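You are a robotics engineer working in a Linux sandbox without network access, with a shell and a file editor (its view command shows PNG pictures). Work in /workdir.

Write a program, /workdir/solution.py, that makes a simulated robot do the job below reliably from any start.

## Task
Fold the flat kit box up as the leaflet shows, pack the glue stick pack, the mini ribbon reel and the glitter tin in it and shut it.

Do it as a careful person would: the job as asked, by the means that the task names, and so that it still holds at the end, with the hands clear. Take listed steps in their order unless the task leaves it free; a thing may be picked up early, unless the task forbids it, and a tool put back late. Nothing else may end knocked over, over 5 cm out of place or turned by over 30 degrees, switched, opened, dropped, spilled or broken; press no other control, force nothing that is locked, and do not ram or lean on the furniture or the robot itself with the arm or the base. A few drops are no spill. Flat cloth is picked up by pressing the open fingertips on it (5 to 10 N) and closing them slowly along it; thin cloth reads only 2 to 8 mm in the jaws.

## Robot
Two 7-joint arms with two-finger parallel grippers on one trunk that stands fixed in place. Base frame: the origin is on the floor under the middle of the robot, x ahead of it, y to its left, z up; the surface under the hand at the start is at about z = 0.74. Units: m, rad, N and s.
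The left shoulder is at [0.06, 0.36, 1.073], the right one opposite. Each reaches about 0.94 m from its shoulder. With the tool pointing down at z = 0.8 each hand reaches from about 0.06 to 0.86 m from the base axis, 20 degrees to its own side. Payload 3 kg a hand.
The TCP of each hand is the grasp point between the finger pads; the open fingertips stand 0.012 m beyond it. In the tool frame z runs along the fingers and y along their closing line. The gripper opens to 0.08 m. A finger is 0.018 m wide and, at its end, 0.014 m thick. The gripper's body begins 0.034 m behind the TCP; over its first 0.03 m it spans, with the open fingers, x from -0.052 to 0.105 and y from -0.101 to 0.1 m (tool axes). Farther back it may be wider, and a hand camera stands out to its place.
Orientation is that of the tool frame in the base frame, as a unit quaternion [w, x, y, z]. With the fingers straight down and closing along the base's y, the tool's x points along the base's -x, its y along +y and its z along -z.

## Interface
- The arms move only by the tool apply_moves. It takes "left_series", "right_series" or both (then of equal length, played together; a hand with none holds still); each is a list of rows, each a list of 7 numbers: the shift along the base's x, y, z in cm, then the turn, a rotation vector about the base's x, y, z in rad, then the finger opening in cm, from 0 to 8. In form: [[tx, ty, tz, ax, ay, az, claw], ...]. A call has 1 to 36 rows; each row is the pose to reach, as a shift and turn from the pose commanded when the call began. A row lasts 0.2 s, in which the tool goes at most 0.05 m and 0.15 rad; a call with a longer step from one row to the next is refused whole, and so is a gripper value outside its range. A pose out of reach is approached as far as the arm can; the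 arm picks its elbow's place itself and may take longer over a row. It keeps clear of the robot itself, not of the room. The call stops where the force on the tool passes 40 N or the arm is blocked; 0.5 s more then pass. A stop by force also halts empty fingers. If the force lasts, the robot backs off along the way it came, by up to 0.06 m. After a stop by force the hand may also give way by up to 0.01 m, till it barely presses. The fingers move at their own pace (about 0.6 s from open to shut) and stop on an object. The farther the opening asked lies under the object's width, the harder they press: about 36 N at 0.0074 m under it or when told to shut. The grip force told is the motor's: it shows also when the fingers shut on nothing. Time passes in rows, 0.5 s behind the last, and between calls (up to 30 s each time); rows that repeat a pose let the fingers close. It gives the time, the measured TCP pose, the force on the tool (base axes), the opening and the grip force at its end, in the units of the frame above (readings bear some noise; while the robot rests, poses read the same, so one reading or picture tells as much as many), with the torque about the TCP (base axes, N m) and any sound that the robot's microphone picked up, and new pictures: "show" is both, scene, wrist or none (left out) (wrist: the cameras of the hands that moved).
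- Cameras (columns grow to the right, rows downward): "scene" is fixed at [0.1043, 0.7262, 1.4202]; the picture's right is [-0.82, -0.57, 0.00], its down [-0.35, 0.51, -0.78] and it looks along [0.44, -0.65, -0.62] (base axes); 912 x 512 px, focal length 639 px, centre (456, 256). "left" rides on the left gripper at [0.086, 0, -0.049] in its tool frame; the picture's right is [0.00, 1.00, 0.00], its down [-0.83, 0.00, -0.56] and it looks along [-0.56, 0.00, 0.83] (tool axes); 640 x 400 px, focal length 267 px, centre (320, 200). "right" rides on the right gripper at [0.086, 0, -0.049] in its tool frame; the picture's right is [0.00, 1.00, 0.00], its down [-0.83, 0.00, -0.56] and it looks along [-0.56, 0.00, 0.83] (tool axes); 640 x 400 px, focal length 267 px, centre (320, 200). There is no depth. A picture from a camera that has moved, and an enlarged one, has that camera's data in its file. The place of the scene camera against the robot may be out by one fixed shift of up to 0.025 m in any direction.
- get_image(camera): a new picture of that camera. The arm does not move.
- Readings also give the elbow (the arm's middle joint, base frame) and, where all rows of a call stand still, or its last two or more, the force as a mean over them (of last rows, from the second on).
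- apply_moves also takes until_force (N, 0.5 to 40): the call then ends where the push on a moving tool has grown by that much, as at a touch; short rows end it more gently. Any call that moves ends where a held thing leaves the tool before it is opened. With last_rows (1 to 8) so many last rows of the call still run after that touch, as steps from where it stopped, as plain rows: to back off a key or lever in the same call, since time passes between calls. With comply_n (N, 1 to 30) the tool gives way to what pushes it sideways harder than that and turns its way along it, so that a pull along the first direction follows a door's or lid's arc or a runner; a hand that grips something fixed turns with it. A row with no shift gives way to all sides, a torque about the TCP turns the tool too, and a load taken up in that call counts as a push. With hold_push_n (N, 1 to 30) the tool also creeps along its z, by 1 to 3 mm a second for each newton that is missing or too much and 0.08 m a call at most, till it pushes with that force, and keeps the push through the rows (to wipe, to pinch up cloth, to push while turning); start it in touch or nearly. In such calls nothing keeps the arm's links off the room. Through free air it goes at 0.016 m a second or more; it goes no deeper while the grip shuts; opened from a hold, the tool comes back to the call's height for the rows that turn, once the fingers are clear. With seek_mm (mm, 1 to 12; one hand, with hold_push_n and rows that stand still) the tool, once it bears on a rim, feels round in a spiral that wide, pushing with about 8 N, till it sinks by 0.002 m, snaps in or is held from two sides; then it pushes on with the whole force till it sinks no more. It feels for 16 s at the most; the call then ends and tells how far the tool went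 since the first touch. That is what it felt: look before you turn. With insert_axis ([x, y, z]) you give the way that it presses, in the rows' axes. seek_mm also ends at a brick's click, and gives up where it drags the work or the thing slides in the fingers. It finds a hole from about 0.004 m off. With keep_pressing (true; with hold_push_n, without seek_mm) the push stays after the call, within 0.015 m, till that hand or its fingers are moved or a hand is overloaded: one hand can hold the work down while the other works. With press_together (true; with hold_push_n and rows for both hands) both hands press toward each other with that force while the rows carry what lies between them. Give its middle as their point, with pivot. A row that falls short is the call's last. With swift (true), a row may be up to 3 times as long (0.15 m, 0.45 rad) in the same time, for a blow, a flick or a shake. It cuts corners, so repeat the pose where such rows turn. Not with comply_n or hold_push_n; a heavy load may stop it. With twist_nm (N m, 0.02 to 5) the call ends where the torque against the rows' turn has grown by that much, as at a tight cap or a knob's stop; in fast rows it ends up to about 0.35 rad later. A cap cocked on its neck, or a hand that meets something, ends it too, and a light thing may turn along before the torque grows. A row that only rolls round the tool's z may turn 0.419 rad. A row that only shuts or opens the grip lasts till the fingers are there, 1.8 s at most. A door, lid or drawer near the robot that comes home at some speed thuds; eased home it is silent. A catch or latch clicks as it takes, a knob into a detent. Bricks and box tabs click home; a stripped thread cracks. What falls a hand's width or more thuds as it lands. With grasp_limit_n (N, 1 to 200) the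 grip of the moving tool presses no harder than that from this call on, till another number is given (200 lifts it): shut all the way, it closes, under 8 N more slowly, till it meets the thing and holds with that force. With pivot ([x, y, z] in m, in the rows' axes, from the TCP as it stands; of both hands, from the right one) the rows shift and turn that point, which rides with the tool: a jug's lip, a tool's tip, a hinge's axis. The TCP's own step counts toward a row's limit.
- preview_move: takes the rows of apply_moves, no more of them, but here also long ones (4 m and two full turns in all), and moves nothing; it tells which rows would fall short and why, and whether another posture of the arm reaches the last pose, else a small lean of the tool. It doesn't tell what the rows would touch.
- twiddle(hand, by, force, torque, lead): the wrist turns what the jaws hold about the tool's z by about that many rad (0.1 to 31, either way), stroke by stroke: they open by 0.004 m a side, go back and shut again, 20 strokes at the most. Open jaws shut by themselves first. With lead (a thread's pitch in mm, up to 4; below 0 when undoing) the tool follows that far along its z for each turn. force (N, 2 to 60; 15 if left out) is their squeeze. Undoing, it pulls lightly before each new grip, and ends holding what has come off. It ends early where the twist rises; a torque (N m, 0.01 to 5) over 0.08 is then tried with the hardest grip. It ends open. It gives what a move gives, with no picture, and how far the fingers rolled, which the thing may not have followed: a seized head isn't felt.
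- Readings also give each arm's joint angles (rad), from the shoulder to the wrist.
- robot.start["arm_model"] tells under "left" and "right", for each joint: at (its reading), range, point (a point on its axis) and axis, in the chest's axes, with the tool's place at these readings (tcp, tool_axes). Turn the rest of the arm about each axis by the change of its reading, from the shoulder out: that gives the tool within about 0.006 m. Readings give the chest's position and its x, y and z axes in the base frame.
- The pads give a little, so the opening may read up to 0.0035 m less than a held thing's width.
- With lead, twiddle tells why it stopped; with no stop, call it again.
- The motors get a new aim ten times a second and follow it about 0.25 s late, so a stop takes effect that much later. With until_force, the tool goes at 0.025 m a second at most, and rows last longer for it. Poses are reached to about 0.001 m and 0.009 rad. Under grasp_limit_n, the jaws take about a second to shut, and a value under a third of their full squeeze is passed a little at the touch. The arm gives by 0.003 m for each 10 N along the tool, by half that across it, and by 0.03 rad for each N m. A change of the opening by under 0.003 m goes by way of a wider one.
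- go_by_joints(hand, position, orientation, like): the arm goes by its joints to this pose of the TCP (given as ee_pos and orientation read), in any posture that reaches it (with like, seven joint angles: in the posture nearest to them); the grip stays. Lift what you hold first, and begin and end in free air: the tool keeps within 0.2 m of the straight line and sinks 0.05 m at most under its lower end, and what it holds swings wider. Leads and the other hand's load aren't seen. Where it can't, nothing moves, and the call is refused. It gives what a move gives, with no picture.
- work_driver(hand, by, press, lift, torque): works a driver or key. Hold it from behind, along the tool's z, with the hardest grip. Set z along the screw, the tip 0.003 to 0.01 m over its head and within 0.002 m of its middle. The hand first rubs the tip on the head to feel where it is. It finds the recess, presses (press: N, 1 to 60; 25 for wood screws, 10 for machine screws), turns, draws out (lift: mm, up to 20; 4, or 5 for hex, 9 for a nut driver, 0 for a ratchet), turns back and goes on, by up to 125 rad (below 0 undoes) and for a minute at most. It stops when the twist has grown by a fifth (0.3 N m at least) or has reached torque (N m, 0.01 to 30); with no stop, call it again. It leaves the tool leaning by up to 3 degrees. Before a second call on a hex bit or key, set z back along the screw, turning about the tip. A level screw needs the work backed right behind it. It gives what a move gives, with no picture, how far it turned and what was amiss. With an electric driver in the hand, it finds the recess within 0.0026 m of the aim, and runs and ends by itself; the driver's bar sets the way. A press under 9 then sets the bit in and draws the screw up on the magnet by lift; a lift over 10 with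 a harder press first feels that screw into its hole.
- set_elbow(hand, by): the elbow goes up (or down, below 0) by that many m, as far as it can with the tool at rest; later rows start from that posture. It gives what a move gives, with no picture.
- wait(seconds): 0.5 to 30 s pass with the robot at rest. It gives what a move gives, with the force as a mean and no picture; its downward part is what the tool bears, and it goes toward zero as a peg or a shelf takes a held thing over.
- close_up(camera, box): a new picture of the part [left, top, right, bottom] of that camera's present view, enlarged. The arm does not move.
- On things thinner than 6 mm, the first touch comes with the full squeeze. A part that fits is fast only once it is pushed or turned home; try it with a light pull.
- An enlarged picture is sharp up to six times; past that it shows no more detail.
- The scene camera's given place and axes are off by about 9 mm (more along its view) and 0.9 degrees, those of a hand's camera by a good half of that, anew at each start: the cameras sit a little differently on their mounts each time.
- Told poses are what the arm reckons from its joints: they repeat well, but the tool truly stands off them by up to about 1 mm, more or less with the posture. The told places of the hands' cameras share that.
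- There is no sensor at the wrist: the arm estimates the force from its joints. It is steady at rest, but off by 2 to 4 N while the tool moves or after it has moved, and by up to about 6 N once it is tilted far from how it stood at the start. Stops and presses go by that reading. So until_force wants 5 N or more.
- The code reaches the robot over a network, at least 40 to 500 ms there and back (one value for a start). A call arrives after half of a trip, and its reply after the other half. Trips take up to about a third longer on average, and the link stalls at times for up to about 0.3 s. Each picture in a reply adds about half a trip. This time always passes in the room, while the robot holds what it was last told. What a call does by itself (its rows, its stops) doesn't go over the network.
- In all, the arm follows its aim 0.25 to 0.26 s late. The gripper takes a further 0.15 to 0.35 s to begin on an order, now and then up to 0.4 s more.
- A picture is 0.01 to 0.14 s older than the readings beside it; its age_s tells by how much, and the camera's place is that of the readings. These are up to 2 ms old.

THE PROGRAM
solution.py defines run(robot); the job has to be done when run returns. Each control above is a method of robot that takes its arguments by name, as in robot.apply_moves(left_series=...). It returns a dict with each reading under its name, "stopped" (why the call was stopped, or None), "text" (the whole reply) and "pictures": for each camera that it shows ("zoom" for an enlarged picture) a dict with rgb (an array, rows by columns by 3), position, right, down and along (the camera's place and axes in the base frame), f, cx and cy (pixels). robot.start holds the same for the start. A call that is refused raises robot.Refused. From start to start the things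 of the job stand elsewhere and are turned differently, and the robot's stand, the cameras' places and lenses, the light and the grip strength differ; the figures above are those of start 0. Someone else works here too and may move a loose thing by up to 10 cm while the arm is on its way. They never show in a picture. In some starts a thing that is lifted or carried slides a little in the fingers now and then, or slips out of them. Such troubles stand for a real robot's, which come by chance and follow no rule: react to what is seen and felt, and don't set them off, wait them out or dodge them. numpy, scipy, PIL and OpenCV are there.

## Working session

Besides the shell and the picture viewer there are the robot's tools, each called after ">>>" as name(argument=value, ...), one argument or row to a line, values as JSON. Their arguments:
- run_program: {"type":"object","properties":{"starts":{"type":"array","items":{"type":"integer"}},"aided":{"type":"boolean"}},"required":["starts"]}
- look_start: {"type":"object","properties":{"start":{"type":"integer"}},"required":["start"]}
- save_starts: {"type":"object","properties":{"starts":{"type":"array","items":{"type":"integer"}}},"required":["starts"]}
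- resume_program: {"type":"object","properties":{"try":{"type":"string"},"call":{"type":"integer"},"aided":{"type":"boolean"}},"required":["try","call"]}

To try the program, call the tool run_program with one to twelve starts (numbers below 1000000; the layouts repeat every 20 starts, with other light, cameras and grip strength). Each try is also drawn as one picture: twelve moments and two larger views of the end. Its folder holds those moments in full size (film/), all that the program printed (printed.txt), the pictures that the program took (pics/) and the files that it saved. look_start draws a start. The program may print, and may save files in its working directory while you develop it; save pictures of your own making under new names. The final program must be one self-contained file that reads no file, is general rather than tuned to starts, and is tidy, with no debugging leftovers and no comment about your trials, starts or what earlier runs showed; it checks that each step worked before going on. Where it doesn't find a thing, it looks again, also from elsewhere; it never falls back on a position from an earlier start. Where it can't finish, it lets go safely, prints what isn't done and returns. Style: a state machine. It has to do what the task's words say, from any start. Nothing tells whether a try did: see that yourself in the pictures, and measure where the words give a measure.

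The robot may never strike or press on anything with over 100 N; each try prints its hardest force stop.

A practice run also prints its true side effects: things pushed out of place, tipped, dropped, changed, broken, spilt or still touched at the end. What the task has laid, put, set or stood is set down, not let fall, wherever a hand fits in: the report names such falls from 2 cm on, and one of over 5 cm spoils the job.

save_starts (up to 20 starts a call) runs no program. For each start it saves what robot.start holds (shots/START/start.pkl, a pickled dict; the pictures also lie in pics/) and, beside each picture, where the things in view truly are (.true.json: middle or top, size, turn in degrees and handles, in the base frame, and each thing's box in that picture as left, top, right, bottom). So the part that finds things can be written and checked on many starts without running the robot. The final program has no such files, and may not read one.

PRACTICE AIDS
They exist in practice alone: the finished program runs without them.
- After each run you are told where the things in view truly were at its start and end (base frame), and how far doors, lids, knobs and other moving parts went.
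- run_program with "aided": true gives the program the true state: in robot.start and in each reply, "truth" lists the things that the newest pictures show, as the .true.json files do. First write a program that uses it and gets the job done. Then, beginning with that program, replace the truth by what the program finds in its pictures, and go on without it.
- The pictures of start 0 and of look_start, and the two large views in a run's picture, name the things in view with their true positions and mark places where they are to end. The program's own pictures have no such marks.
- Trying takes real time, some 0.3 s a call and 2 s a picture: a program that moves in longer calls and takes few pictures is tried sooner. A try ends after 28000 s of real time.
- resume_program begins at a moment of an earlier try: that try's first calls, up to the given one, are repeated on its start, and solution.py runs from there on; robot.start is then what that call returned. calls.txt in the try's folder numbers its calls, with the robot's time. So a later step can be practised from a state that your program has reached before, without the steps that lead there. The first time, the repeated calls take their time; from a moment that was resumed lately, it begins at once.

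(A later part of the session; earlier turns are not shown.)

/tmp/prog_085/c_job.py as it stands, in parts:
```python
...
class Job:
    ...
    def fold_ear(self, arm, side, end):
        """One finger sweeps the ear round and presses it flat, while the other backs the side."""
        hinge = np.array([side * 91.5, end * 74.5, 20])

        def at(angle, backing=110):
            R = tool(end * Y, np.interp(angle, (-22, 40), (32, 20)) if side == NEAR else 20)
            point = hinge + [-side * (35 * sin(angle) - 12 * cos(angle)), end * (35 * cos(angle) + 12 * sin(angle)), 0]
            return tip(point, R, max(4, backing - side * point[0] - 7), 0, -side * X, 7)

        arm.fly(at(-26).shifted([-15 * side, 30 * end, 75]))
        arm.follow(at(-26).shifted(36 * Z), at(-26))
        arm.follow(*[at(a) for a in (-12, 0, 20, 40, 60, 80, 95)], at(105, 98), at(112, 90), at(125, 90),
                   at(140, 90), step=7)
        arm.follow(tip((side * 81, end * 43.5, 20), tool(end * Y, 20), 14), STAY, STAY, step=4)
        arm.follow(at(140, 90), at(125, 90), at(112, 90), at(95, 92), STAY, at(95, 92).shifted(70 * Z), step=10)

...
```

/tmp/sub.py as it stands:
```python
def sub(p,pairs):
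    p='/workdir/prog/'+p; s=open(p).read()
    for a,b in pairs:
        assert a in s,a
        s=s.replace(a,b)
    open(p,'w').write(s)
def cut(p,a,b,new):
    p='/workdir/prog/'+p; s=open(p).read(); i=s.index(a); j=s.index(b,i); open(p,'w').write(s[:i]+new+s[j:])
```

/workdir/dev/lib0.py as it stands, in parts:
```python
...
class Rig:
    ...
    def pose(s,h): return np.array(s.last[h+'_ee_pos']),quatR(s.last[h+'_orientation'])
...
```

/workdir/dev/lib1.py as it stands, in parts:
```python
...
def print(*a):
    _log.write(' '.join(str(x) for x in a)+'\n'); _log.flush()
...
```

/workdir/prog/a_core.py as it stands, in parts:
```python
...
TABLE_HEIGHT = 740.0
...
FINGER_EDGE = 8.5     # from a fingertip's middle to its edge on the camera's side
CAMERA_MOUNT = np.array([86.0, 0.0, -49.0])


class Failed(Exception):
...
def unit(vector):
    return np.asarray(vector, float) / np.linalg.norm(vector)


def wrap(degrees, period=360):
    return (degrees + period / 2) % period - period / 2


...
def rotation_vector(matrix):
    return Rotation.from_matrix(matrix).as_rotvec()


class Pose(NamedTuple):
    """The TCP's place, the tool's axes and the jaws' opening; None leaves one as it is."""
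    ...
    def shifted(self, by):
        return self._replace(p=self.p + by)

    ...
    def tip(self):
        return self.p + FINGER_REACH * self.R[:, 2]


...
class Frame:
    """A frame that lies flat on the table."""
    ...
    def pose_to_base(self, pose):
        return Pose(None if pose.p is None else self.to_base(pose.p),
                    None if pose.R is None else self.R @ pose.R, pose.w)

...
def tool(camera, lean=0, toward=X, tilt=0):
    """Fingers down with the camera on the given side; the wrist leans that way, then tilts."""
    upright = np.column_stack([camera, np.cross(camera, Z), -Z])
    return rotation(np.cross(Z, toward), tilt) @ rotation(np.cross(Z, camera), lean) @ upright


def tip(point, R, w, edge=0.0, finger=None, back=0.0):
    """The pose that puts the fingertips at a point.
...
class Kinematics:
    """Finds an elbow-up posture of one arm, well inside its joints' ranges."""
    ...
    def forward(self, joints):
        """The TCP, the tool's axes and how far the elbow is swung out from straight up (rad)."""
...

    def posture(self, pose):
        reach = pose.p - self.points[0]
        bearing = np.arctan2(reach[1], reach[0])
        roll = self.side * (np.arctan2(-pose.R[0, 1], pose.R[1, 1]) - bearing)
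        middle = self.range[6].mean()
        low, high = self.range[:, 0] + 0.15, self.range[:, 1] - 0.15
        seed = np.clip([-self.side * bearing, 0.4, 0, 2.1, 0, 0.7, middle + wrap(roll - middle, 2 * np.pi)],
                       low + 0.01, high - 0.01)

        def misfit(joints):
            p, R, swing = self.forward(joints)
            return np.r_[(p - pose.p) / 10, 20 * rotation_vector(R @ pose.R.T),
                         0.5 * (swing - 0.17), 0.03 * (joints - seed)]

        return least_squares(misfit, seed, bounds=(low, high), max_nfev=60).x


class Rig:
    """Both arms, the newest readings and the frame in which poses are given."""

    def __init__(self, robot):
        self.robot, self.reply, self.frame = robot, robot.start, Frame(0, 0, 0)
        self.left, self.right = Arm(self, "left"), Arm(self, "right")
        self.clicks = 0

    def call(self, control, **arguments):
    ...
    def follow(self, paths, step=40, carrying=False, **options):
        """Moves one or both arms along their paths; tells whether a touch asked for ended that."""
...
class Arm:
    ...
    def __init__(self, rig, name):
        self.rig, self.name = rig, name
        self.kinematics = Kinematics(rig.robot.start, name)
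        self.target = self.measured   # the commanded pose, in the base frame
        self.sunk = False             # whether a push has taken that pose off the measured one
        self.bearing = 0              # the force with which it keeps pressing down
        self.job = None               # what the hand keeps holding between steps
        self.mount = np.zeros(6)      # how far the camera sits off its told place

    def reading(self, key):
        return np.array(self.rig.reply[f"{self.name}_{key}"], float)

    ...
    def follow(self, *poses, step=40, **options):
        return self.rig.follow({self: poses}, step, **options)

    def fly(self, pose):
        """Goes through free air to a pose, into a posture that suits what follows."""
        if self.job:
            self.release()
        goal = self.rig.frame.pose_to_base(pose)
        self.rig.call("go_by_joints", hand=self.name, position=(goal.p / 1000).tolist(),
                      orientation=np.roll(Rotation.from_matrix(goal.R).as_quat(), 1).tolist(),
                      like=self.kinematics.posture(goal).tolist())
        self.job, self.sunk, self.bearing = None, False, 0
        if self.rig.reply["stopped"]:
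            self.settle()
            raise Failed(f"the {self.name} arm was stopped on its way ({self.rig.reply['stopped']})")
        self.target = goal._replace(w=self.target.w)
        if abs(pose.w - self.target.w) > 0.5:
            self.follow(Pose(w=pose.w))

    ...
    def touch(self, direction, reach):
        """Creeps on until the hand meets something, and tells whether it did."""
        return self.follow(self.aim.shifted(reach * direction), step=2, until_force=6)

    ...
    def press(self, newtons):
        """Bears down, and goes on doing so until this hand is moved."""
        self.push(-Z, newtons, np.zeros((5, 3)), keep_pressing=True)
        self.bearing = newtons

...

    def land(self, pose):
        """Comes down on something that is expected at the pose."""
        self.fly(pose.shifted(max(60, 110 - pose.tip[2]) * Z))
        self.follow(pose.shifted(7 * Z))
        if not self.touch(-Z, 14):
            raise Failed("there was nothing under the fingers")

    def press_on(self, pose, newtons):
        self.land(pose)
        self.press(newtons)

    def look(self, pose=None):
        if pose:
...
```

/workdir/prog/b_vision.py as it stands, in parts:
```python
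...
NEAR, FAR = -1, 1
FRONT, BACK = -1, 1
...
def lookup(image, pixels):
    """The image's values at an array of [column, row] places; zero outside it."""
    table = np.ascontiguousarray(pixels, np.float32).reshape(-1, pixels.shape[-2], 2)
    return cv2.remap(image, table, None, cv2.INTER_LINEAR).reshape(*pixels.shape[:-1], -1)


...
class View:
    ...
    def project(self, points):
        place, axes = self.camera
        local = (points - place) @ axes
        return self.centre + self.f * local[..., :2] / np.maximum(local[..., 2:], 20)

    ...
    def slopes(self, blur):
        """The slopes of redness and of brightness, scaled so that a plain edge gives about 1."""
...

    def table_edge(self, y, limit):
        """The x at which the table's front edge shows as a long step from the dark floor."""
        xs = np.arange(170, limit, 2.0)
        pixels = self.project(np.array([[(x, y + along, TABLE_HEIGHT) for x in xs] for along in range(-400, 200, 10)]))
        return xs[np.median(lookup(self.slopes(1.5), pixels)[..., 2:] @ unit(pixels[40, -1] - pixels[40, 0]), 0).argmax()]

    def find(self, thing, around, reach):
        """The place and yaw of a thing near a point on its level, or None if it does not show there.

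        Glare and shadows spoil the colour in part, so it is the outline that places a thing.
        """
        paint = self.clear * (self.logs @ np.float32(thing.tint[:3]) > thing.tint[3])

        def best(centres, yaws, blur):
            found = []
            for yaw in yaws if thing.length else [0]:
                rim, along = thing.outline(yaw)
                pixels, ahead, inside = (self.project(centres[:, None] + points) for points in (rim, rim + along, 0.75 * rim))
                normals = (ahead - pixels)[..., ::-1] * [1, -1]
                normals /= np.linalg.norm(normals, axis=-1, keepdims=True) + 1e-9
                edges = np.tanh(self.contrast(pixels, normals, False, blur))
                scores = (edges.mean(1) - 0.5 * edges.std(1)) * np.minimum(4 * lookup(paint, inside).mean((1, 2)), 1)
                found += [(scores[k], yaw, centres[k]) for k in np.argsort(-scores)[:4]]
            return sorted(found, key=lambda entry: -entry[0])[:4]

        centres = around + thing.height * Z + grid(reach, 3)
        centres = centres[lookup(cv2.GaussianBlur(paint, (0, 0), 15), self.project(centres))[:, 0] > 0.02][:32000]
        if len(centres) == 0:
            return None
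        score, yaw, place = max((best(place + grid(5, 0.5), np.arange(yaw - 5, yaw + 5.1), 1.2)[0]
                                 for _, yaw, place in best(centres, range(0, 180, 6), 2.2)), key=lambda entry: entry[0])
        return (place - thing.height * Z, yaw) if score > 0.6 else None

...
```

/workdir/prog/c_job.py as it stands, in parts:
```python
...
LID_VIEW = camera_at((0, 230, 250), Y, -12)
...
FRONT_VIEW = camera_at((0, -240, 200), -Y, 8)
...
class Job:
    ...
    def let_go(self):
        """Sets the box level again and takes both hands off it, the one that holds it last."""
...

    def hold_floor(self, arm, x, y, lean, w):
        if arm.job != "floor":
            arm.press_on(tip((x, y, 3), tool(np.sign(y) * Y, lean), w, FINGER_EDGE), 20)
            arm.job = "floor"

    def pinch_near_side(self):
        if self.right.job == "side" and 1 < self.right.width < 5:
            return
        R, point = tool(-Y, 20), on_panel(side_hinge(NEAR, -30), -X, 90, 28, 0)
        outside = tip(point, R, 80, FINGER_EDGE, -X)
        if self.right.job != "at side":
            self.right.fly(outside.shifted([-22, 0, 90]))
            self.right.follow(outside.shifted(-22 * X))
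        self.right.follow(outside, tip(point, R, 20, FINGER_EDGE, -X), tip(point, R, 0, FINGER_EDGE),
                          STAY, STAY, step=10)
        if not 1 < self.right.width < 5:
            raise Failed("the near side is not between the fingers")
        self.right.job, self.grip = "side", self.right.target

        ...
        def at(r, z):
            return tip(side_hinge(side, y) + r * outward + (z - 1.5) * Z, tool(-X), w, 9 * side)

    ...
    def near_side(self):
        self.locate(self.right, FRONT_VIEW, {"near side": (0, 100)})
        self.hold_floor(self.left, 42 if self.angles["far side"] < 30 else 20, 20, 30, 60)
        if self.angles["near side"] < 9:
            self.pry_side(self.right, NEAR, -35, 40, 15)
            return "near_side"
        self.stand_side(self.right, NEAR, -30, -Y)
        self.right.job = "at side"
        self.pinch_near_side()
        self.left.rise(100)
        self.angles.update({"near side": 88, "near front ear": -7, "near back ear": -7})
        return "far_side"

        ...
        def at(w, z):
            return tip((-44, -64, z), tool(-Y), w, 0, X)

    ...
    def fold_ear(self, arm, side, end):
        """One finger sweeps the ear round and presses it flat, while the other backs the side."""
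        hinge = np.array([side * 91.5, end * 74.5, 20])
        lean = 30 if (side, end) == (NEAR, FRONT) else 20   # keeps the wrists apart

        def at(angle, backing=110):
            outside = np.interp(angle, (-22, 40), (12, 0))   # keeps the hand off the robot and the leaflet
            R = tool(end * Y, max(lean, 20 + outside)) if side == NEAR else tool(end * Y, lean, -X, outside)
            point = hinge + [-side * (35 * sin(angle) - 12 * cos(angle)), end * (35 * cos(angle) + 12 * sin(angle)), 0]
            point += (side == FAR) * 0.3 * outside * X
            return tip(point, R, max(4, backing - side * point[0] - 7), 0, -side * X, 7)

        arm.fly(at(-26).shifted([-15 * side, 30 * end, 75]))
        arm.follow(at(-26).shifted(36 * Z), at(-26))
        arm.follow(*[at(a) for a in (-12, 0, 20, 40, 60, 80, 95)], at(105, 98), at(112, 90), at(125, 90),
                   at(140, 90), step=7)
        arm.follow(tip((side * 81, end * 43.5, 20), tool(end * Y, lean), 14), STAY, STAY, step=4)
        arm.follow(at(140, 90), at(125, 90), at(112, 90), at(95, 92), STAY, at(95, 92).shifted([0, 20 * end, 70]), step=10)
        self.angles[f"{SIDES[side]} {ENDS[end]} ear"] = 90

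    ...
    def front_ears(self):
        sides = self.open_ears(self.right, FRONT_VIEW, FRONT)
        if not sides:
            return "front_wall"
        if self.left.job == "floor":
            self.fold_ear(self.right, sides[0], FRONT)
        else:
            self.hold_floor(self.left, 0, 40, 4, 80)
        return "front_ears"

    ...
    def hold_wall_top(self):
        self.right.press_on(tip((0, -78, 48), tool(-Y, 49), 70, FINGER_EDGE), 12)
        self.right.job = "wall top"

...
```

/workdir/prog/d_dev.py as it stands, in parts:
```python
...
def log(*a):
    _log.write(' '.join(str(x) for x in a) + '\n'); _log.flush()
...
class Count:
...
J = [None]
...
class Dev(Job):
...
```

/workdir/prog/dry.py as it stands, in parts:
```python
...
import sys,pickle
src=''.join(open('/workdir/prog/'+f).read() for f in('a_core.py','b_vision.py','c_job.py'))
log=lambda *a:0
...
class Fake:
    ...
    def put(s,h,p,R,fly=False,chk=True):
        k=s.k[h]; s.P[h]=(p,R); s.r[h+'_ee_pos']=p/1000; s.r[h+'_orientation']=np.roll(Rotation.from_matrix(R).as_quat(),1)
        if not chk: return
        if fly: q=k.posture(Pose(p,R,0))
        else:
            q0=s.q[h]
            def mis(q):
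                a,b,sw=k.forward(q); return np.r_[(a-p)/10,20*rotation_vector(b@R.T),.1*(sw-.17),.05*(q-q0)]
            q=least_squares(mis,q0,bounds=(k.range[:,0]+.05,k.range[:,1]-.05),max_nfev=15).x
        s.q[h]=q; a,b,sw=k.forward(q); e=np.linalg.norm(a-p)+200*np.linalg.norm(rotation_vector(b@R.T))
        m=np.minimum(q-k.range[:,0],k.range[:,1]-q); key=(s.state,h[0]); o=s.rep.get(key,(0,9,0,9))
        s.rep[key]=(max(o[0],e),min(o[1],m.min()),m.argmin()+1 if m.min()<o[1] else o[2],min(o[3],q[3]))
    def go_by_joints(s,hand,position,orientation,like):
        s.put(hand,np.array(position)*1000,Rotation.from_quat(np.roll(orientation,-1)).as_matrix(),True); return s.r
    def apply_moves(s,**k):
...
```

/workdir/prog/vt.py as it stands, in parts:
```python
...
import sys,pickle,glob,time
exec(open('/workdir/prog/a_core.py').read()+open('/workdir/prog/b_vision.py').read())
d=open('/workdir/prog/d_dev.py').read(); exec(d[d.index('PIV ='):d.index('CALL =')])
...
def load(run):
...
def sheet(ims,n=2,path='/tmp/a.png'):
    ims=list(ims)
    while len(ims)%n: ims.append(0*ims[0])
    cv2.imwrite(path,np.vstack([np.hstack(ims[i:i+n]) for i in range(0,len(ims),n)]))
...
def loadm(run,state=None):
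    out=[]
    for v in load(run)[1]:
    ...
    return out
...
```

```bash
cd /workdir; dev/L 10 130 | sed -E 's/ \+ [0-9]+;//g; s/stop [0-9]+ row [0-9]+ \(right\): slip; //g'
```

```text
=== /workdir/runs/090_start21/
 #survey 0: #calibrate 3: #near_side 13: pry; pry; #far_side 48: pry; pry; #back_ears 95: #front_ears 149: #front_wall 176: #inner_wall 197: #lock_tabs 213: palm; 231 click, click; palm; #seat_tabs 234: top 48.0; #back_wall 242: #flap 259: #wings 266: loc 301 ERR [0.2 2.1] -1.1; #open_lid 301: #pack 309: #crease_lid 363: #shut 375: tuck 1; tuck 6; tuck 2; #inspect 388: loc 392 rw=88/116; slope -1.0; top 47.9; loc 402 rw=88/116; slope 1.0; END done [-0.4 -0.8 1. ] L=89 R=89 rf=90 F=89 T=89 I=92 B=87 Lid=93 lw=89 rw=88 fl=85 w79.9/79.9;
=== /workdir/runs/090_start25/
 #survey 0: #calibrate 3: #near_side 13: pry; pry; #far_side 48: pry; pry; #back_ears 93: #front_ears 125: short 148 row 2: the arm would meet the other arm; short by 0.005 m and 0.0 rad); short 149 row 14: the arm would meet the other arm; short by 0.009 m and 0.0 rad);
!FAILED 149 a move was cut short (out of reach) at [0.2 0.4 1. ] L=75 R=74 lf=83 lb=91 w79.8/29.1; short 155 row 1: the arm would meet the other arm; short by 0.02 m and 0.0 rad); #front_ears 160: #front_wall 163: short 181 row 30: the arm would meet the other arm; short by 0.006 m and 0.0 rad); short 182 row 1: the arm would meet the other arm; short by 0.012 m and 0.0 rad);
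!FAILED 182 a move was cut short (out of reach) at [0.6 1.7 1. ] L=75 R=74 lf=83 lb=91 F=68 T=15 I=46 w79.8/30.0; short 187 row 1: the arm would meet the other arm; short by 0.009 m and 0.0 rad); #front_wall 192: loc 195 moved [1. 52.] 0.1; #inner_wall 200: loc 203 F=38/52 I=23/66; #lock_tabs 216: palm; 230 click, click; palm; #seat_tabs 235: top 48.3; #back_wall 243: #flap 260: #wings 267: loc 270 lw=0/28; stop 274 row 6 (left): slip; loc 287 ERR [2.8 -2.6] 2.6 B=12/4 lw=53/38 rw=0/10; loc 309 rw=0/22; #open_lid 325: #pack 333: find 357 glit MISSED;
!FAILED 387 the robot refused a move (it found no way there; nothing moved) at [-0.4 1.8 1. ] L=89 R=89 lb=90 F=89 T=84 I=95 B=33 Lid=4 lw=82 fl=46 w80.0/40.7; #pack 399: #crease_lid 401: #shut 413: tuck 3; tuck 2; tuck 4; #inspect 426: slope -1.0; top 48.2; slope 1.0; END done [-0.7 -0. 1. ] L=89 R=89 rb=89 F=89 T=89 I=91 B=87 Lid=93 lw=88 rw=89 fl=85 w80.0/79.6;
=== /workdir/runs/090_start26/
 #survey 0: #calibrate 3: #near_side 13: pry; pry; #far_side 48: pry; pry; #back_ears 93: short 117 row 4: the arm would meet the other arm; short by 0.005 m and 0.0 rad); #front_ears 125: stop 132 row 3 (left): the arm was blocked (hand on something outside);
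!FAILED 132 a move was cut short (stopped in row 3 (left hand): the arm was blocked (hand on something outside)) at [-0.6 -2.4 1. ] L=75 R=74 lf=-6 rf=-5 lb=86 w80.0/80.0; #front_ears 143:
!FAILED 162 the robot refused a move (it found no way there; nothing moved) at [-0.2 -2.8 1. ] L=75 R=75 lf=-6 lb=86 w79.8/79.7; #front_ears 174: short 188 row 2: the arm would meet the other arm; short by 0.003 m and 0.0 rad); short 189 row 14: the arm would meet the other arm; short by 0.007 m and 0.0 rad);
!FAILED 189 a move was cut short (out of reach) at [-0.1 -2.7 1. ] L=75 R=75 lf=85 lb=86 w80.0/29.6; short 195 row 1: the arm would meet the other arm; short by 0.02 m and 0.0 rad);
!GAVE UP front_ears END front_ears [-0.1 -2.7 1. ] L=75 R=75 lf=85 lb=86 w80.0/51.6;
=== /workdir/runs/090_start27/
 #survey 0: #calibrate 3: #near_side 13: pry; pry; #far_side 48: pry; pry; #back_ears 93: #front_ears 125: #front_wall 152: #inner_wall 173: #lock_tabs 193: palm; 206 click, click; palm; #seat_tabs 211: top 47.6; #back_wall 219: #flap 236: #wings 243: stop 250 row 6 (left): slip; #open_lid 279: #pack 287: #crease_lid 341: #shut 353: tuck 0; tuck 2; tuck 1; #inspect 366: slope -1.0; top 47.7; slope -1.0; END done [0.8 1.3 1. ] L=89 R=89 rf=90 F=89 T=89 I=91 B=87 Lid=93 lw=88 rw=88 fl=85 w80.0/79.8;
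=== /workdir/runs/090_start30/
 #survey 0: #calibrate 3: #near_side 13: stop 29 row 3 (left): F 40 N ; pry; pry; #far_side 51: pry; pry; #back_ears 96: short 120 row 3: the arm would meet the other arm; short by 0.003 m and 0.0 rad); #front_ears 128: stop 135 row 2 (left): the arm was blocked (hand on something outside);
!FAILED 135 a move was cut short (stopped in row 2 (left hand): the arm was blocked (hand on something outside)) at [0.1 -0.3 1. ] L=76 R=75 lf=-9 rf=-6 lb=88 w79.9/80.1; #front_ears 146: stop 159 row 19 (left): the arm was blocked (hand on something outside);
!FAILED 159 a move was cut short (stopped in row 19 (left hand): the arm was blocked (hand on something outside)) at [0.7 -0.5 1. ] L=76 R=88 lf=-9 rf=126 lb=88 w79.9/32.1; short 165 row 2: the arm would meet the other arm; short by 0.031 m and 0.0 rad); #front_ears 170:
!FAILED 187 the robot refused a move (it found no way there; nothing moved) at [0.7 -0.3 1. ] L=76 R=75 lf=-9 lb=88 w79.9/29.7;
!GAVE UP front_ears END front_ears [0.7 -0.3 1. ] L=76 R=75 lf=-9 w79.9/79.9;
=== /workdir/runs/090_start35/
 #survey 0: #calibrate 3: #near_side 13: pry; pry; #far_side 48: pry; #back_ears 86: #front_ears 118: #front_wall 145: #inner_wall 166: #lock_tabs 182: 189 click, click; palm; #seat_tabs 192: top 48.5; #back_wall 200: #flap 217: stop 220 row 14 (left): slip; #wings 225: #open_lid 260: #pack 268: #crease_lid 322: #shut 334: tuck 1; tuck 4; tuck 4; #inspect 347: slope -1.0; top 48.5; slope -1.0; END done [-0.2 1.7 1. ] L=89 R=89 rf=90 F=89 T=87 I=93 B=87 Lid=93 lw=88 rw=89 fl=85 w79.9/79.9;
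=== /workdir/runs/090_start36/
 #survey 0: #calibrate 3: #near_side 13: pry; pry; #far_side 48: loc 55 R=0/8; pry; loc 74 ERR [3.2 -2.2] -0.4 R=1/16; loc 82 NONE; loc 84 NONE; loc 86 moved [-7. 6.] 7.3 agree 0.45 ERR [4.3 -0.6] -1.0 L=104/96 R=-0/30;
!FAILED 86 the box has moved under the hand at [-3.9 0.8 5. ] L=104 lf=-6 lb=-6 w79.9/44.9; #far_side 99: loc 108 R=-0/6; pry; pry; pry; pry; loc 182 ERR [3.7 -1.5] -0.4 R=1/24; loc 190 NONE; loc 192 NONE; loc 194 NONE; loc 196 NONE;
!FAILED 196 the box is not to be seen at [-21.8 7.3 4. ] L=123 R=-2 lf=-5 lb=-5 w79.9/44.0; #far_side 209: loc 211 moved [-11. 8.] 16.6;
!GAVE UP far_side END far_side [0. -1. 2.] L=91 lf=-5 lb=-5 w79.9/2.4;
=== /workdir/runs/090_start37/
 #survey 0: #calibrate 3: #near_side 13: pry; pry; loc 41 agree 0.50; #far_side 48: pry; #back_ears 86: #front_ears 118: short 141 row 2: the arm would meet the other arm; short by 0.005 m and 0.0 rad); short 142 row 14: the arm would meet the other arm; short by 0.009 m and 0.0 rad);
!FAILED 142 a move was cut short (out of reach) at [-0. 0.9 1. ] L=75 R=74 lf=83 lb=91 w79.7/29.8; short 148 row 1: the arm would meet the other arm; short by 0.02 m and 0.0 rad); #front_ears 153: #front_wall 156: short 174 row 29: the arm would meet the other arm; short by 0.004 m and 0.0 rad); short 175 row 1: the arm would meet the other arm; short by 0.013 m and 0.0 rad);
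!FAILED 175 a move was cut short (out of reach) at [1.9 3.9 1. ] L=75 R=74 lf=83 rf=88 rb=92 F=68 T=16 I=37 w79.7/29.6; short 180 row 1: the arm would meet the other arm; short by 0.015 m and 0.0 rad); #front_wall 185: loc 188 moved [1. 53.] 0.2; #inner_wall 193: loc 196 F=38/52 T=6/40 I=19/66; #lock_tabs 211: palm; 227 click, click; palm; #seat_tabs 230: top 48.1; #back_wall 238: #flap 255: #wings 262: loc 265 ERR [0.2 -2.1] 1.3; stop 285 row 6 (left): slip; #open_lid 298: #pack 306: #crease_lid 360: #shut 372: tuck -2; tuck 1; tuck -2; #inspect 385: slope -1.0; top 48.0; slope -1.0; END done [0.1 1.1 1. ] L=89 R=89 lb=89 F=89 T=89 I=92 B=87 Lid=93 lw=88 rw=89 fl=85 w80.0/79.8;
=== /workdir/runs/090_start38/
 #survey 0: #calibrate 3: #near_side 13: pry; pry; #far_side 48: pry; pry; #back_ears 95: #front_ears 138: #front_wall 165: loc 182 ERR [-0.2 4.3] 0.9; #inner_wall 186: loc 189 T=6/40 I=19/66; #lock_tabs 206: palm; 220 click, click; palm; #seat_tabs 225: top 47.9; #back_wall 233: #flap 250: #wings 257: #open_lid 292: #pack 300: find 324 glit MISSED; #crease_lid 356: #shut 368: tuck 0; tuck 4; tuck 3; #inspect 381: slope -1.0; top 47.9; slope -1.0; END done [0.3 0.6 1. ] L=89 R=89 rf=90 F=89 T=89 I=92 B=87 Lid=93 lw=88 rw=89 fl=85 w80.0/80.0;
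=== /workdir/runs/090_start39/
 #survey 0: #calibrate 3: #near_side 13: pry; pry; #far_side 48: pry; pry; #back_ears 93: short 117 row 4: the arm would meet the other arm; short by 0.003 m and 0.0 rad); #front_ears 125: #front_wall 152: loc 169 ERR [1.4 4.1] 0.4; #inner_wall 173: #lock_tabs 191: 196 click, click; palm; #seat_tabs 202: top 48.2; #back_wall 210: #flap 227: #wings 234: loc 237 ERR [-0. -1.] -1.7; #open_lid 269: #pack 277: find 301 glit MISSED; #crease_lid 333: #shut 345: tuck 3; tuck 1; tuck 3; #inspect 358: slope 1.0; top 48.2; slope -1.0; END done [-1.4 -0.2 1. ] L=89 R=89 rf=90 F=89 T=89 I=92 B=87 Lid=93 lw=89 rw=88 fl=85 w79.7/79.9;
```

```bash
cd /workdir; ls runs/090_start37/pics | tr '\n' ' ' | grep -o "[0-9]*_scene.png" | tr '\n' ' '; ls runs/090_start30/pics | grep scene.png | tr '\n' ' '; cat > /tmp/t12.py <<'E'
exec(open('/workdir/prog/vt.py').read())
a=[cv2.imread(sorted(glob.glob(f'runs/090_start{s}/pics/*scene.png'))[k]) for s,k in((37,0),(30,0),(30,1))]
a=[cv2.resize(x,(640,400)) for x in a]
v=loadm('runs/090_start36',('survey',))[0]; im=v.rgb[:,:,::-1].copy()
for x in (240,290,340,390):
    for p in v.project(np.array([(x,y,740.) for y in range(-300,500,40)])): cv2.circle(im,tuple(int(q) for q in p),1,(0,0,255),-1)
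print(v.table_edge(186,506))
sheet(a+[im])
E
python3 /tmp/t12.py
```

```text
000_scene.png 177_scene.png 213_scene.png 452_scene.png 000_scene.png 170_scene.png 196_scene.png 226_scene.png 239_scene.png 400.0
```

View /tmp/a.png

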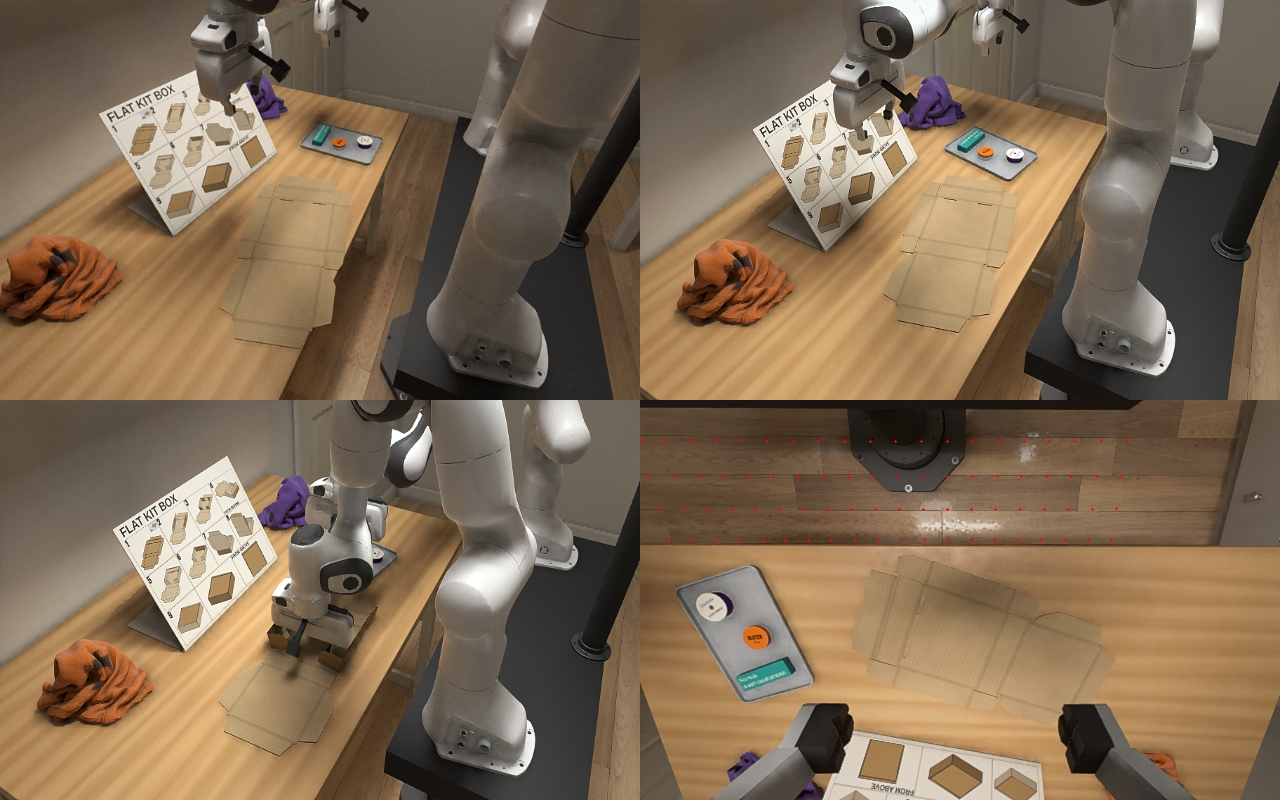

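```bash
cd /workdir; cat > /tmp/t13.py <<'E'
exec(open('/workdir/prog/vt.py').read())
START=pickle.load(open('/workdir/shots/1/start.pkl','rb')); K=Kinematics(START,'left')
for s in (21,27,35,38,39,25,37,26,30):
    f=sorted(glob.glob(f'runs/090_start{s}/s_front_ears_*.pkl'),key=lambda f:int(f.split('_')[-1][:-4]))[1]
    d=pickle.load(open(f,'rb')); fr=Frame(d[1][0],d[1][1],d[2])
    g=fr.pose_to_base(tip((0,40,110),tool(Y,4),80,FINGER_EDGE)); q=K.posture(g)
    print(s,d[1][:2].round(),round(d[2],1),np.degrees(q).round(),'swing %.2f'%K.forward(q)[2])
print(np.degrees(K.range).round().T)
for r in sorted(glob.glob('runs/086*')+glob.glob('runs/09[0]*')):
    vs=loadm(r,('survey','far_side')); v=[x for x in vs if x.state=='survey'][-1]; v.arm.mount=[x for x in vs if x.state!='survey'][0].arm.mount
    xs=np.arange(170,v.tf.origin[0]-60,2.); y=v.tf.origin[1]
    px=v.project(np.array([[(x,y+a,740) for x in xs] for a in range(-400,200,10)]))
    p=np.median(lookup(v.slopes(1.5),px)[...,2:]@unit(px[40,-1]-px[40,0]),0)
    pk=[i for i in range(1,len(p)-1) if p[i]>p[i-1] and p[i]>=p[i+1] and p[i]>.35]
    print(r[14:],[(int(xs[i]),round(float(p[i]),1)) for i in pk],end=' ')
E
python3 /tmp/t13.py
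```

```text
21 [448. 291.] 0.0 [ 83.  -7. -82. 158.  -8.  23. -81.] swing 0.12
27 [448. 293.] 3.1 [ 82.  -8. -81. 159. -10.  22. -77.] swing 0.13
35 [448. 294.] 2.7 [ 82.  -8. -82. 159. -11.  23. -77.] swing 0.14
38 [447. 289.] 0.4 [ 85.  -9. -84. 158. -12.  23. -77.] swing 0.15
39 [429. 297.] 4.2 [ 64.  -9. -65. 162. -11.  22. -75.] swing 0.14
25 [431. 295.] 3.6 [ 67.  -9. -67. 162. -11.  22. -76.] swing 0.14
37 [452. 291.] 2.8 [ 37.  -1. -32. 158.   9.  23. -90.] swing 0.01
26 [431. 296.] 3.7 [ 67.  -9. -67. 162. -11.  22. -76.] swing 0.14
30 [427. 293.] 3.8 [ 64.  -9. -63. 163. -11.  22. -75.] swing 0.14
[[-164.  -99. -164.    6. -164.  -33. -209.]
 [ 164.   99.  164.  174.  164.  179.  119.]]
0 [(188, 0.4), (244, 0.4), (252, 0.7), (284, 0.4), (314, 0.9), (342, 1.8)] 11 [(184, 5.1), (240, 6.3)] 12 [(186, 1.2), (240, 5.7)] 13 [(186, 3.2), (250, 0.5), (256, 0.5), (316, 0.7), (340, 1.3)] 14 [(226, 0.4), (242, 0.6), (248, 0.6), (334, 0.9), (390, 3.8), (546, 0.4)] 3 [(240, 6.2)] 4 [(190, 0.7), (242, 5.3)] 5 [(242, 5.3)] 8 [(240, 4.0)] 9 [(186, 1.3), (254, 0.9), (264, 0.4), (286, 0.4), (318, 0.9), (342, 1.6)] 21 [(256, 0.4), (270, 1.3), (290, 3.3)] 25 [(186, 5.7), (240, 5.5)] 26 [(240, 6.8)] 27 [(254, 0.6), (268, 0.4), (318, 1.0), (340, 2.1), (504, 0.4)] 30 [(186, 4.0), (240, 5.5)] 35 [(256, 0.6), (266, 1.0), (290, 3.3)] 36 [(184, 4.5), (226, 0.4), (234, 0.5), (244, 0.7), (332, 0.8), (390, 3.3)] 37 [(208, 0.4), (252, 0.6), (264, 0.4), (286, 0.4), (316, 0.7), (340, 1.1)] 38 [(270, 0.9), (292, 3.5)] 39 [(240, 4.6)] 
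```

```bash
cd /workdir; python3 - <<'E'
exec(open('/tmp/sub.py').read())
cut('b_vision.py','    def table_edge','    def find(','''    def table_edge(self, y, limit):
        """The x at which the table's front edge shows as the last long step up from the darker floor."""
        xs = np.arange(215, limit, 2.0)
        pixels = self.project(np.array([[(x, y + along, TABLE_HEIGHT) for x in xs] for along in range(-400, 200, 10)]))
        steps = np.median(lookup(self.slopes(1.5), pixels)[..., 2:] @ unit(pixels[40, -1] - pixels[40, 0]), 0)
        return xs[np.flatnonzero(steps >= steps.max() - 0.4 * abs(steps.max()))[-1]] - 2

''')
cut('a_core.py','    def posture(self, pose):','class Rig','''    def posture(self, pose, swing=0.17):
        reach = pose.p - self.points[0]
        bearing = np.arctan2(reach[1], reach[0])
        roll = self.side * (np.arctan2(-pose.R[0, 1], pose.R[1, 1]) - bearing)
        middle = self.range[6].mean()
        low, high = self.range[:, 0] + 0.15, self.range[:, 1] - 0.15
        seed = np.clip([-self.side * bearing, 0.4, 0, 2.1, 0, 0.7, middle + wrap(roll - middle, 2 * np.pi)],
                       low + 0.01, high - 0.01)

        def misfit(joints):
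            p, R, swung = self.forward(joints)
            return np.r_[(p - pose.p) / 10, 20 * rotation_vector(R @ pose.R.T),
                         0.5 * (swung - swing), 0.03 * (joints - seed)]

        return least_squares(misfit, seed, bounds=(low, high), max_nfev=60).x


''')
sub('a_core.py',[("self.kinematics.posture(goal)","self.kinematics.posture(goal, self.swing)"),("        self.mount = np.zeros(6) ","        self.swing = 0.17\n        self.mount = np.zeros(6) ")])
E
cat > /tmp/t14.py <<'E'
exec(open('/workdir/prog/vt.py').read())
START=pickle.load(open('/workdir/shots/1/start.pkl','rb')); K=Kinematics(START,'left')
for x in (428,440,452,500):
  for sw in (.3,.45,.6):
    g=Frame(x,293,3).pose_to_base(tip((0,40,110),tool(Y,4),80,FINGER_EDGE)); q=K.posture(g,sw)
    print(x,sw,np.degrees(q).round(),'swing %.2f'%K.forward(q)[2])
E
python3 /tmp/t14.py
cat > prog/x3.py <<'E'

def run(robot):
    j = J[0] = Dev(Count(robot)); rig = j.rig; L, R = j.left, j.right; j.overview = True
    def q(a): v = a.reading('joint angles'); return f"{np.degrees(v).round()} sw {a.kinematics.forward(v)[2]:.2f}"
    for sw in (.17, .45):
      for fr in ((431, 295, 3.6), (427, 293, 3.8), (452, 291, 2.8)):
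        rig.frame = Frame(*fr); L.swing = .17; L.fly(LID_VIEW); R.fly(FRONT_VIEW); L.swing = sw; log(sw, fr)
        try:
            p = tip((0, 40, 3), tool(Y, 4), 80, FINGER_EDGE)
            L.fly(p.shifted(107 * Z)); log('  fly', q(L))
            L.follow(p.shifted(7 * Z)); log('  down', q(L))
            L.touch(-Z, 14); L.press(20); L.job = 'floor'; log('  press', q(L))
            j.fold_ear(R, NEAR, FRONT); log('  ear', q(L), q(R))
        except Failed as e: log('  FAILED', e, q(L), q(R))
        L.swing = .17; j.let_go()
E
X=x3.py prog/mk -
```

```text
428 0.3 [ 77. -16. -81. 161. -31.  25. -62.] swing 0.28
428 0.45 [ 81. -25. -88. 159. -46.  30. -52.] swing 0.44
428 0.6 [ 82. -34. -90. 158. -57.  37. -45.] swing 0.59
440 0.3 [ 83. -16. -86. 159. -30.  25. -63.] swing 0.29
440 0.45 [ 85. -25. -91. 157. -45.  31. -52.] swing 0.44
440 0.6 [ 85. -34. -93. 156. -56.  37. -45.] swing 0.59
452 0.3 [ 89. -17. -92. 157. -30.  26. -63.] swing 0.29
452 0.45 [ 89. -25. -94. 155. -45.  31. -52.] swing 0.44
452 0.6 [ 88. -34. -95. 154. -55.  37. -45.] swing 0.59
500 0.3 [-69.  16.  68. 148. -25.  27. -66.] swing 0.27
500 0.45 [-77.  26.  74. 147. -42.  33. -55.] swing 0.44
500 0.6 [-81.  35.  77. 145. -53.  39. -48.] swing 0.59
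```

>>> run_program(
  starts=[30],
  aided=true,
)

```text
start 30: the program ran to its end; ended at 286 s after 133 calls; force stops 0; side effects: none; picture: runs/091_start30/film.png
truly, at the start (base frame, m): flat kit box middle [0.451, 0.236, 0.741], turned 16.0 degrees; glue stick pack middle [0.589, -0.079, 0.752], turned 83.0 degrees; flat kit box inside top [0.451, 0.238, 0.743], turned 16.0 degrees; mini ribbon reel middle [0.438, -0.071, 0.753], turned 94.0 degrees; glitter tin middle [0.52, -0.041, 0.753], turned 69.0 degrees; box leaflet middle [0.786, 0.277, 0.873], turned -89.0 degrees; flat kit box right back ear middle [0.527, 0.366, 0.741], turned to 0.0 degrees (shut 90.0, open 0.0); order tray middle [0.515, -0.065, 0.746], turned 79.0 degrees; flat kit box right side middle [0.556, 0.267, 0.741], turned to 0.0 degrees (shut 90.0, open 0.0); purple t-shirt middle [0.782, -0.155, 0.776], its own corners (two of the hem, then the upper outer ends) [[0.782, -0.075, 0.742], [0.793, -0.148, 0.742], [0.69, -0.202, 0.741], [0.865, -0.1, 0.741]], the middle of its top edge [0.769, -0.237, 0.745], 19% lying open; flat kit box right lid wing middle [0.489, 0.462, 0.741], turned to 0.0 degrees (shut 90.0, open 0.0); flat kit box back wall middle [0.422, 0.336, 0.741], turned to -0.0 degrees (shut 90.0, open 0.0); flat kit box right front ear middle [0.586, 0.164, 0.741], turned to -0.0 degrees (shut 90.0, open 0.0); flat kit box lid middle [0.394, 0.431, 0.741], turned to 0.0 degrees (shut 90.0, open 0.0); flat kit box front wall middle [0.48, 0.136, 0.741], turned to -0.0 degrees (shut 90.0, open 0.0); flat kit box wall top middle [0.487, 0.111, 0.741], turned to -0.0 degrees (shut 90.0, open 0.0)
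truly, at the end (base frame, m): flat kit box middle [0.452, 0.236, 0.742], turned 16.0 degrees; glue stick pack middle [0.589, -0.079, 0.752], turned 83.0 degrees; flat kit box inside top [0.452, 0.238, 0.743], turned 16.0 degrees; mini ribbon reel middle [0.438, -0.071, 0.753], turned 94.0 degrees; glitter tin middle [0.52, -0.041, 0.753], turned 69.0 degrees; flat kit box inner wall middle [0.496, 0.087, 0.742], turned to -0.0 degrees (shut 90.0, open 0.0); flat kit box wall top middle [0.488, 0.111, 0.742], turned to -0.0 degrees (shut 90.0, open 0.0); flat kit box left front ear middle [0.377, 0.103, 0.742], turned to -0.0 degrees (shut 90.0, open 0.0); flat kit box front wall middle [0.481, 0.136, 0.742], turned to -0.0 degrees (shut 90.0, open 0.0); order tray middle [0.515, -0.065, 0.746], turned 79.0 degrees; flat kit box left side middle [0.347, 0.206, 0.742], turned to 0.1 degrees (shut 90.0, open 0.0); flat kit box right front ear middle [0.587, 0.164, 0.742], turned to -0.0 degrees (shut 90.0, open 0.0); flat kit box right side middle [0.557, 0.267, 0.742], turned to 0.1 degrees (shut 90.0, open 0.0); flat kit box lid flap middle [0.369, 0.522, 0.742], turned to -0.0 degrees (shut 90.0, open 0.0); flat kit box right lid wing middle [0.49, 0.462, 0.742], turned to 0.1 degrees (shut 90.0, open 0.0); flat kit box left back ear middle [0.318, 0.305, 0.742], turned to 0.1 degrees (shut 90.0, open 0.0)
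truly, parts that move: flat kit box right back ear turns from 90 (shut) to 0 (open) degrees: 0 at the start, 0 to 0.1 on the way, 0.1 at the end; flat kit box right side turns from 90 (shut) to 0 (open) degrees: 0 at the start, 0 to 0.1 on the way, 0.1 at the end; flat kit box right lid wing turns from 90 (shut) to 0 (open) degrees: 0 at the start, 0 to 0.1 on the way, 0.1 at the end; flat kit box back wall turns from 90 (shut) to 0 (open) degrees: -0 at the start, -0 to 0.1 on the way, 0 at the end; flat kit box right front ear turns from 90 (shut) to 0 (open) degrees: -0 at the start, -0 to -0 on the way, -0 at the end; flat kit box lid turns from 90 (shut) to 0 (open) degrees: 0 at the start, 0 to 0.2 on the way, -0 at the end; flat kit box front wall turns from 90 (shut) to 0 (open) degrees: -0 at the start, -0 to -0 on the way, -0 at the end; flat kit box wall top turns from 90 (shut) to 0 (open) degrees: -0 at the start, -0 to -0 on the way, -0 at the end
letting go: a move was cut short (out of reach)
letting go: a move was cut short (out of reach)
letting go: a move was cut short (out of reach)
```

```bash
cd /workdir; cut -c1-190 runs/091_start30/log.txt | sed -E 's/ +/ /g'
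```

```text
0.17 (431, 295, 3.6)
 fly [ 64. -8. -63. 162. -10. 21. -77.] sw 0.13
 down [ 10. 19. 1. 156. 40. 5. -115.] sw 0.01
 press [ 7. 20. 4. 156. 37. 4. -113.] sw 0.02
 short 12 row 1: the arm would meet the other arm; short by 0.003 m and 0.0 rad)
 short 13 row 13: the arm would meet the other arm; short by 0.005 m and 0.0 rad)
 ear [ 7. 20. 4. 156. 37. 4. -113.] sw 0.02 [ 50. 32. 15. 120. 64. 9. -94.] sw 0.14
 short 15 row 1: the arm would meet the other arm; short by 0.02 m and 0.0 rad)
0.17 (427, 293, 3.8)
 fly [ 61. -8. -60. 162. -10. 22. -76.] sw 0.13
 down [ 9. 18. 3. 157. 38. 5. -112.] sw 0.01
 press [ 7. 20. 4. 156. 38. 3. -113.] sw 0.03
 short 33 row 2: the arm would meet the other arm; short by 0.006 m and 0.0 rad)
 short 34 row 13: the arm would meet the other arm; short by 0.003 m and 0.0 rad)
 ear [ 8. 20. 4. 156. 38. 3. -113.] sw 0.03 [ 49. 31. 16. 120. 65. 9. -96.] sw 0.14
 short 36 row 1: the arm would meet the other arm; short by 0.019 m and 0.0 rad)
0.17 (452, 291, 2.8)
 fly [ 40. -1. -35. 158. 8. 23. -90.] sw 0.01
 down [ 13. 20. -2. 153. 36. 8. -112.] sw -0.01
 press [ 12. 22. -1. 152. 36. 6. -112.] sw -0.01
 short 54 row 2: the arm would meet the other arm; short by 0.006 m and 0.0 rad)
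 short 55 row 13: the arm would meet the other arm; short by 0.003 m and 0.0 rad)
 ear [ 12. 22. -1. 152. 36. 7. -112.] sw -0.01 [ 51. 32. 12. 118. 64. 11. -94.] sw 0.11
 short 58 row 1: the arm would meet the other arm; short by 0.019 m and 0.0 rad)
0.45 (431, 295, 3.6)
 fly [ 81. -24. -88. 159. -44. 30. -53.] sw 0.42
 down [ 122. -31. -135. 152. -71. 19. -34.] sw 0.40
 press [ 124. -32. -137. 151. -74. 19. -31.] sw 0.40
 ear [ 124. -32. -137. 151. -74. 19. -31.] sw 0.40 [ 51. 29. 13. 121. 64. 10. -94.] sw 0.11
0.45 (427, 293, 3.8)
 fly [ 80. -24. -87. 160. -44. 29. -52.] sw 0.42
 down [ 124. -30. -136. 152. -70. 17. -33.] sw 0.37
 press [ 125. -32. -138. 151. -74. 17. -30.] sw 0.38
 ear [ 125. -32. -138. 151. -74. 17. -30.] sw 0.38 [ 51. 29. 14. 122. 63. 10. -93.] sw 0.11
0.45 (452, 291, 2.8)
 fly [ 89. -25. -94. 155. -44. 31. -52.] sw 0.43
 down [ 125. -32. -136. 149. -67. 20. -37.] sw 0.41
 press [ 127. -34. -137. 148. -70. 20. -34.] sw 0.41
 ear [ 126. -34. -137. 148. -70. 20. -34.] sw 0.41 [ 51. 30. 11. 120. 62. 12. -93.] sw 0.10
```

```bash
cd /workdir; python3 - <<'E'
exec(open('/tmp/sub.py').read())
sub('a_core.py',[("        self.swing = 0.17\n",""),("posture(goal, self.swing)","posture(goal, swing)"),
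("def posture(self, pose, swing=0.17):","def posture(self, pose, swing):"),
("    def fly(self, pose):","    def fly(self, pose, swing=ELBOW_UP):"),
("    def land(self, pose):","    def land(self, pose, swing=ELBOW_UP):"),
("self.fly(pose.shifted(max(60, 110 - pose.tip[2]) * Z))","self.fly(pose.shifted(max(60, 110 - pose.tip[2]) * Z), swing)"),
("""    def press_on(self, pose, newtons):
        self.land(pose)
        self.press(newtons)

""",""),
("CAMERA_MOUNT = np.array([86.0, 0.0, -49.0])\n","CAMERA_MOUNT = np.array([86.0, 0.0, -49.0])\nELBOW_UP, ELBOW_OUT = 0.17, 0.45   # how far the elbow is swung out from straight up (rad)\n"),
])
cut('c_job.py','    def hold_floor(','    def pinch_near_side','''    def hold_floor(self, arm, x, y, lean, w, swing=ELBOW_UP):
        arm.land(tip((x, y, 3), tool(np.sign(y) * Y, lean), w, FINGER_EDGE), swing)
        arm.press(20)
        arm.job = "floor"

''')
sub('c_job.py',[
('''        self.hold_floor(self.left, 42 if self.angles["far side"] < 30 else 20, 20, 30, 60)
''','''        if self.left.job != "floor":
            self.hold_floor(self.left, 42 if self.angles["far side"] < 30 else 20, 20, 30, 60)
            return "near_side"
'''),
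('''            self.hold_floor(self.left, 0, 40, 4, 80)
        return "front_ears"''','''            self.hold_floor(self.left, 0, 38, 4, 80, ELBOW_OUT)
        return "front_ears"'''),
('''        self.hold_floor(self.left, 0, 40, 4, 80)
''','''        if self.left.job != "floor":
            self.hold_floor(self.left, 0, 38, 4, 80, ELBOW_OUT)
            return "front_wall"
'''),
('''        self.right.press_on(tip((0, -78, 48), tool(-Y, 49), 70, FINGER_EDGE), 12)
''','''        self.right.land(tip((0, -78, 48), tool(-Y, 49), 70, FINGER_EDGE))
        self.right.press(12)
'''),
("lean = 30 if (side, end)","lean = 26 if (side, end)"),
("at(95, 92).shifted([0, 20 * end, 70])","at(95, 92).shifted(70 * Z)"),
])
sub('dry.py',[("q=k.posture(Pose(p,R,0))","q=np.array(fly)"),(".as_matrix(),True); return s.r",".as_matrix(),like); return s.r")])
E
grep -n "press_on\|unpinch" prog/[abc]_*.py; python3 prog/dry.py done 4 0 1 9 16 2>&1 | tail -8; prog/mk -
```

```text
4 (465, 21, 2) done 36 back_ears/l:e1,m0.08@4,el2.41 wings/l:e0,m0.11@4,el2.30 wings/r:e0,m0.05@7,el0.93
0 (576, 163, -14) done 36 back_ears/l:e0,m0.13@4,el2.34 wings/l:e0,m0.12@4,el2.29 wings/r:e0,m0.05@7,el0.93
1 (463, 198, -1) done 36 back_ears/l:e0,m0.13@4,el2.35 wings/l:e0,m0.11@4,el2.30 wings/r:e0,m0.05@7,el0.93
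9 (578, 288, 3) done 36 wings/r:e0,m0.05@7,el0.85
16 (566, 186, -19) done 36 wings/r:e0,m0.05@7,el0.85
```

```bash
cd /workdir; python3 - <<'E'
exec(open('/tmp/sub.py').read())
sub('c_job.py',[("lean = 26 if (side, end)","lean = 30 if (side, end)"),("at(95, 92).shifted(70 * Z)","at(95, 92).shifted([0, 20 * end, 70])"),("0, 38, 4, 80, ELBOW_OUT","0, 40, 4, 80, ELBOW_OUT")])
E
prog/mk -; cat > dev/L2 <<'E'
#!/bin/bash
/workdir/dev/L ${1:-10} 130 | sed -E 's/ \+ [0-9]+;//g; s/stop [0-9]+ row [0-9]+ \((right|left)\): slip; //g; s/(#[a-z_]+ [0-9]+: )+(#[a-z_]+ [0-9]+:)/\2/g; s/the arm would meet the other arm/meet/g; s/ and 0.0 rad\)//g; s/[0-9]+ click, click; //; s/=== \/workdir\/runs\///'
E
chmod +x dev/L2
```

```text
(no output)
```

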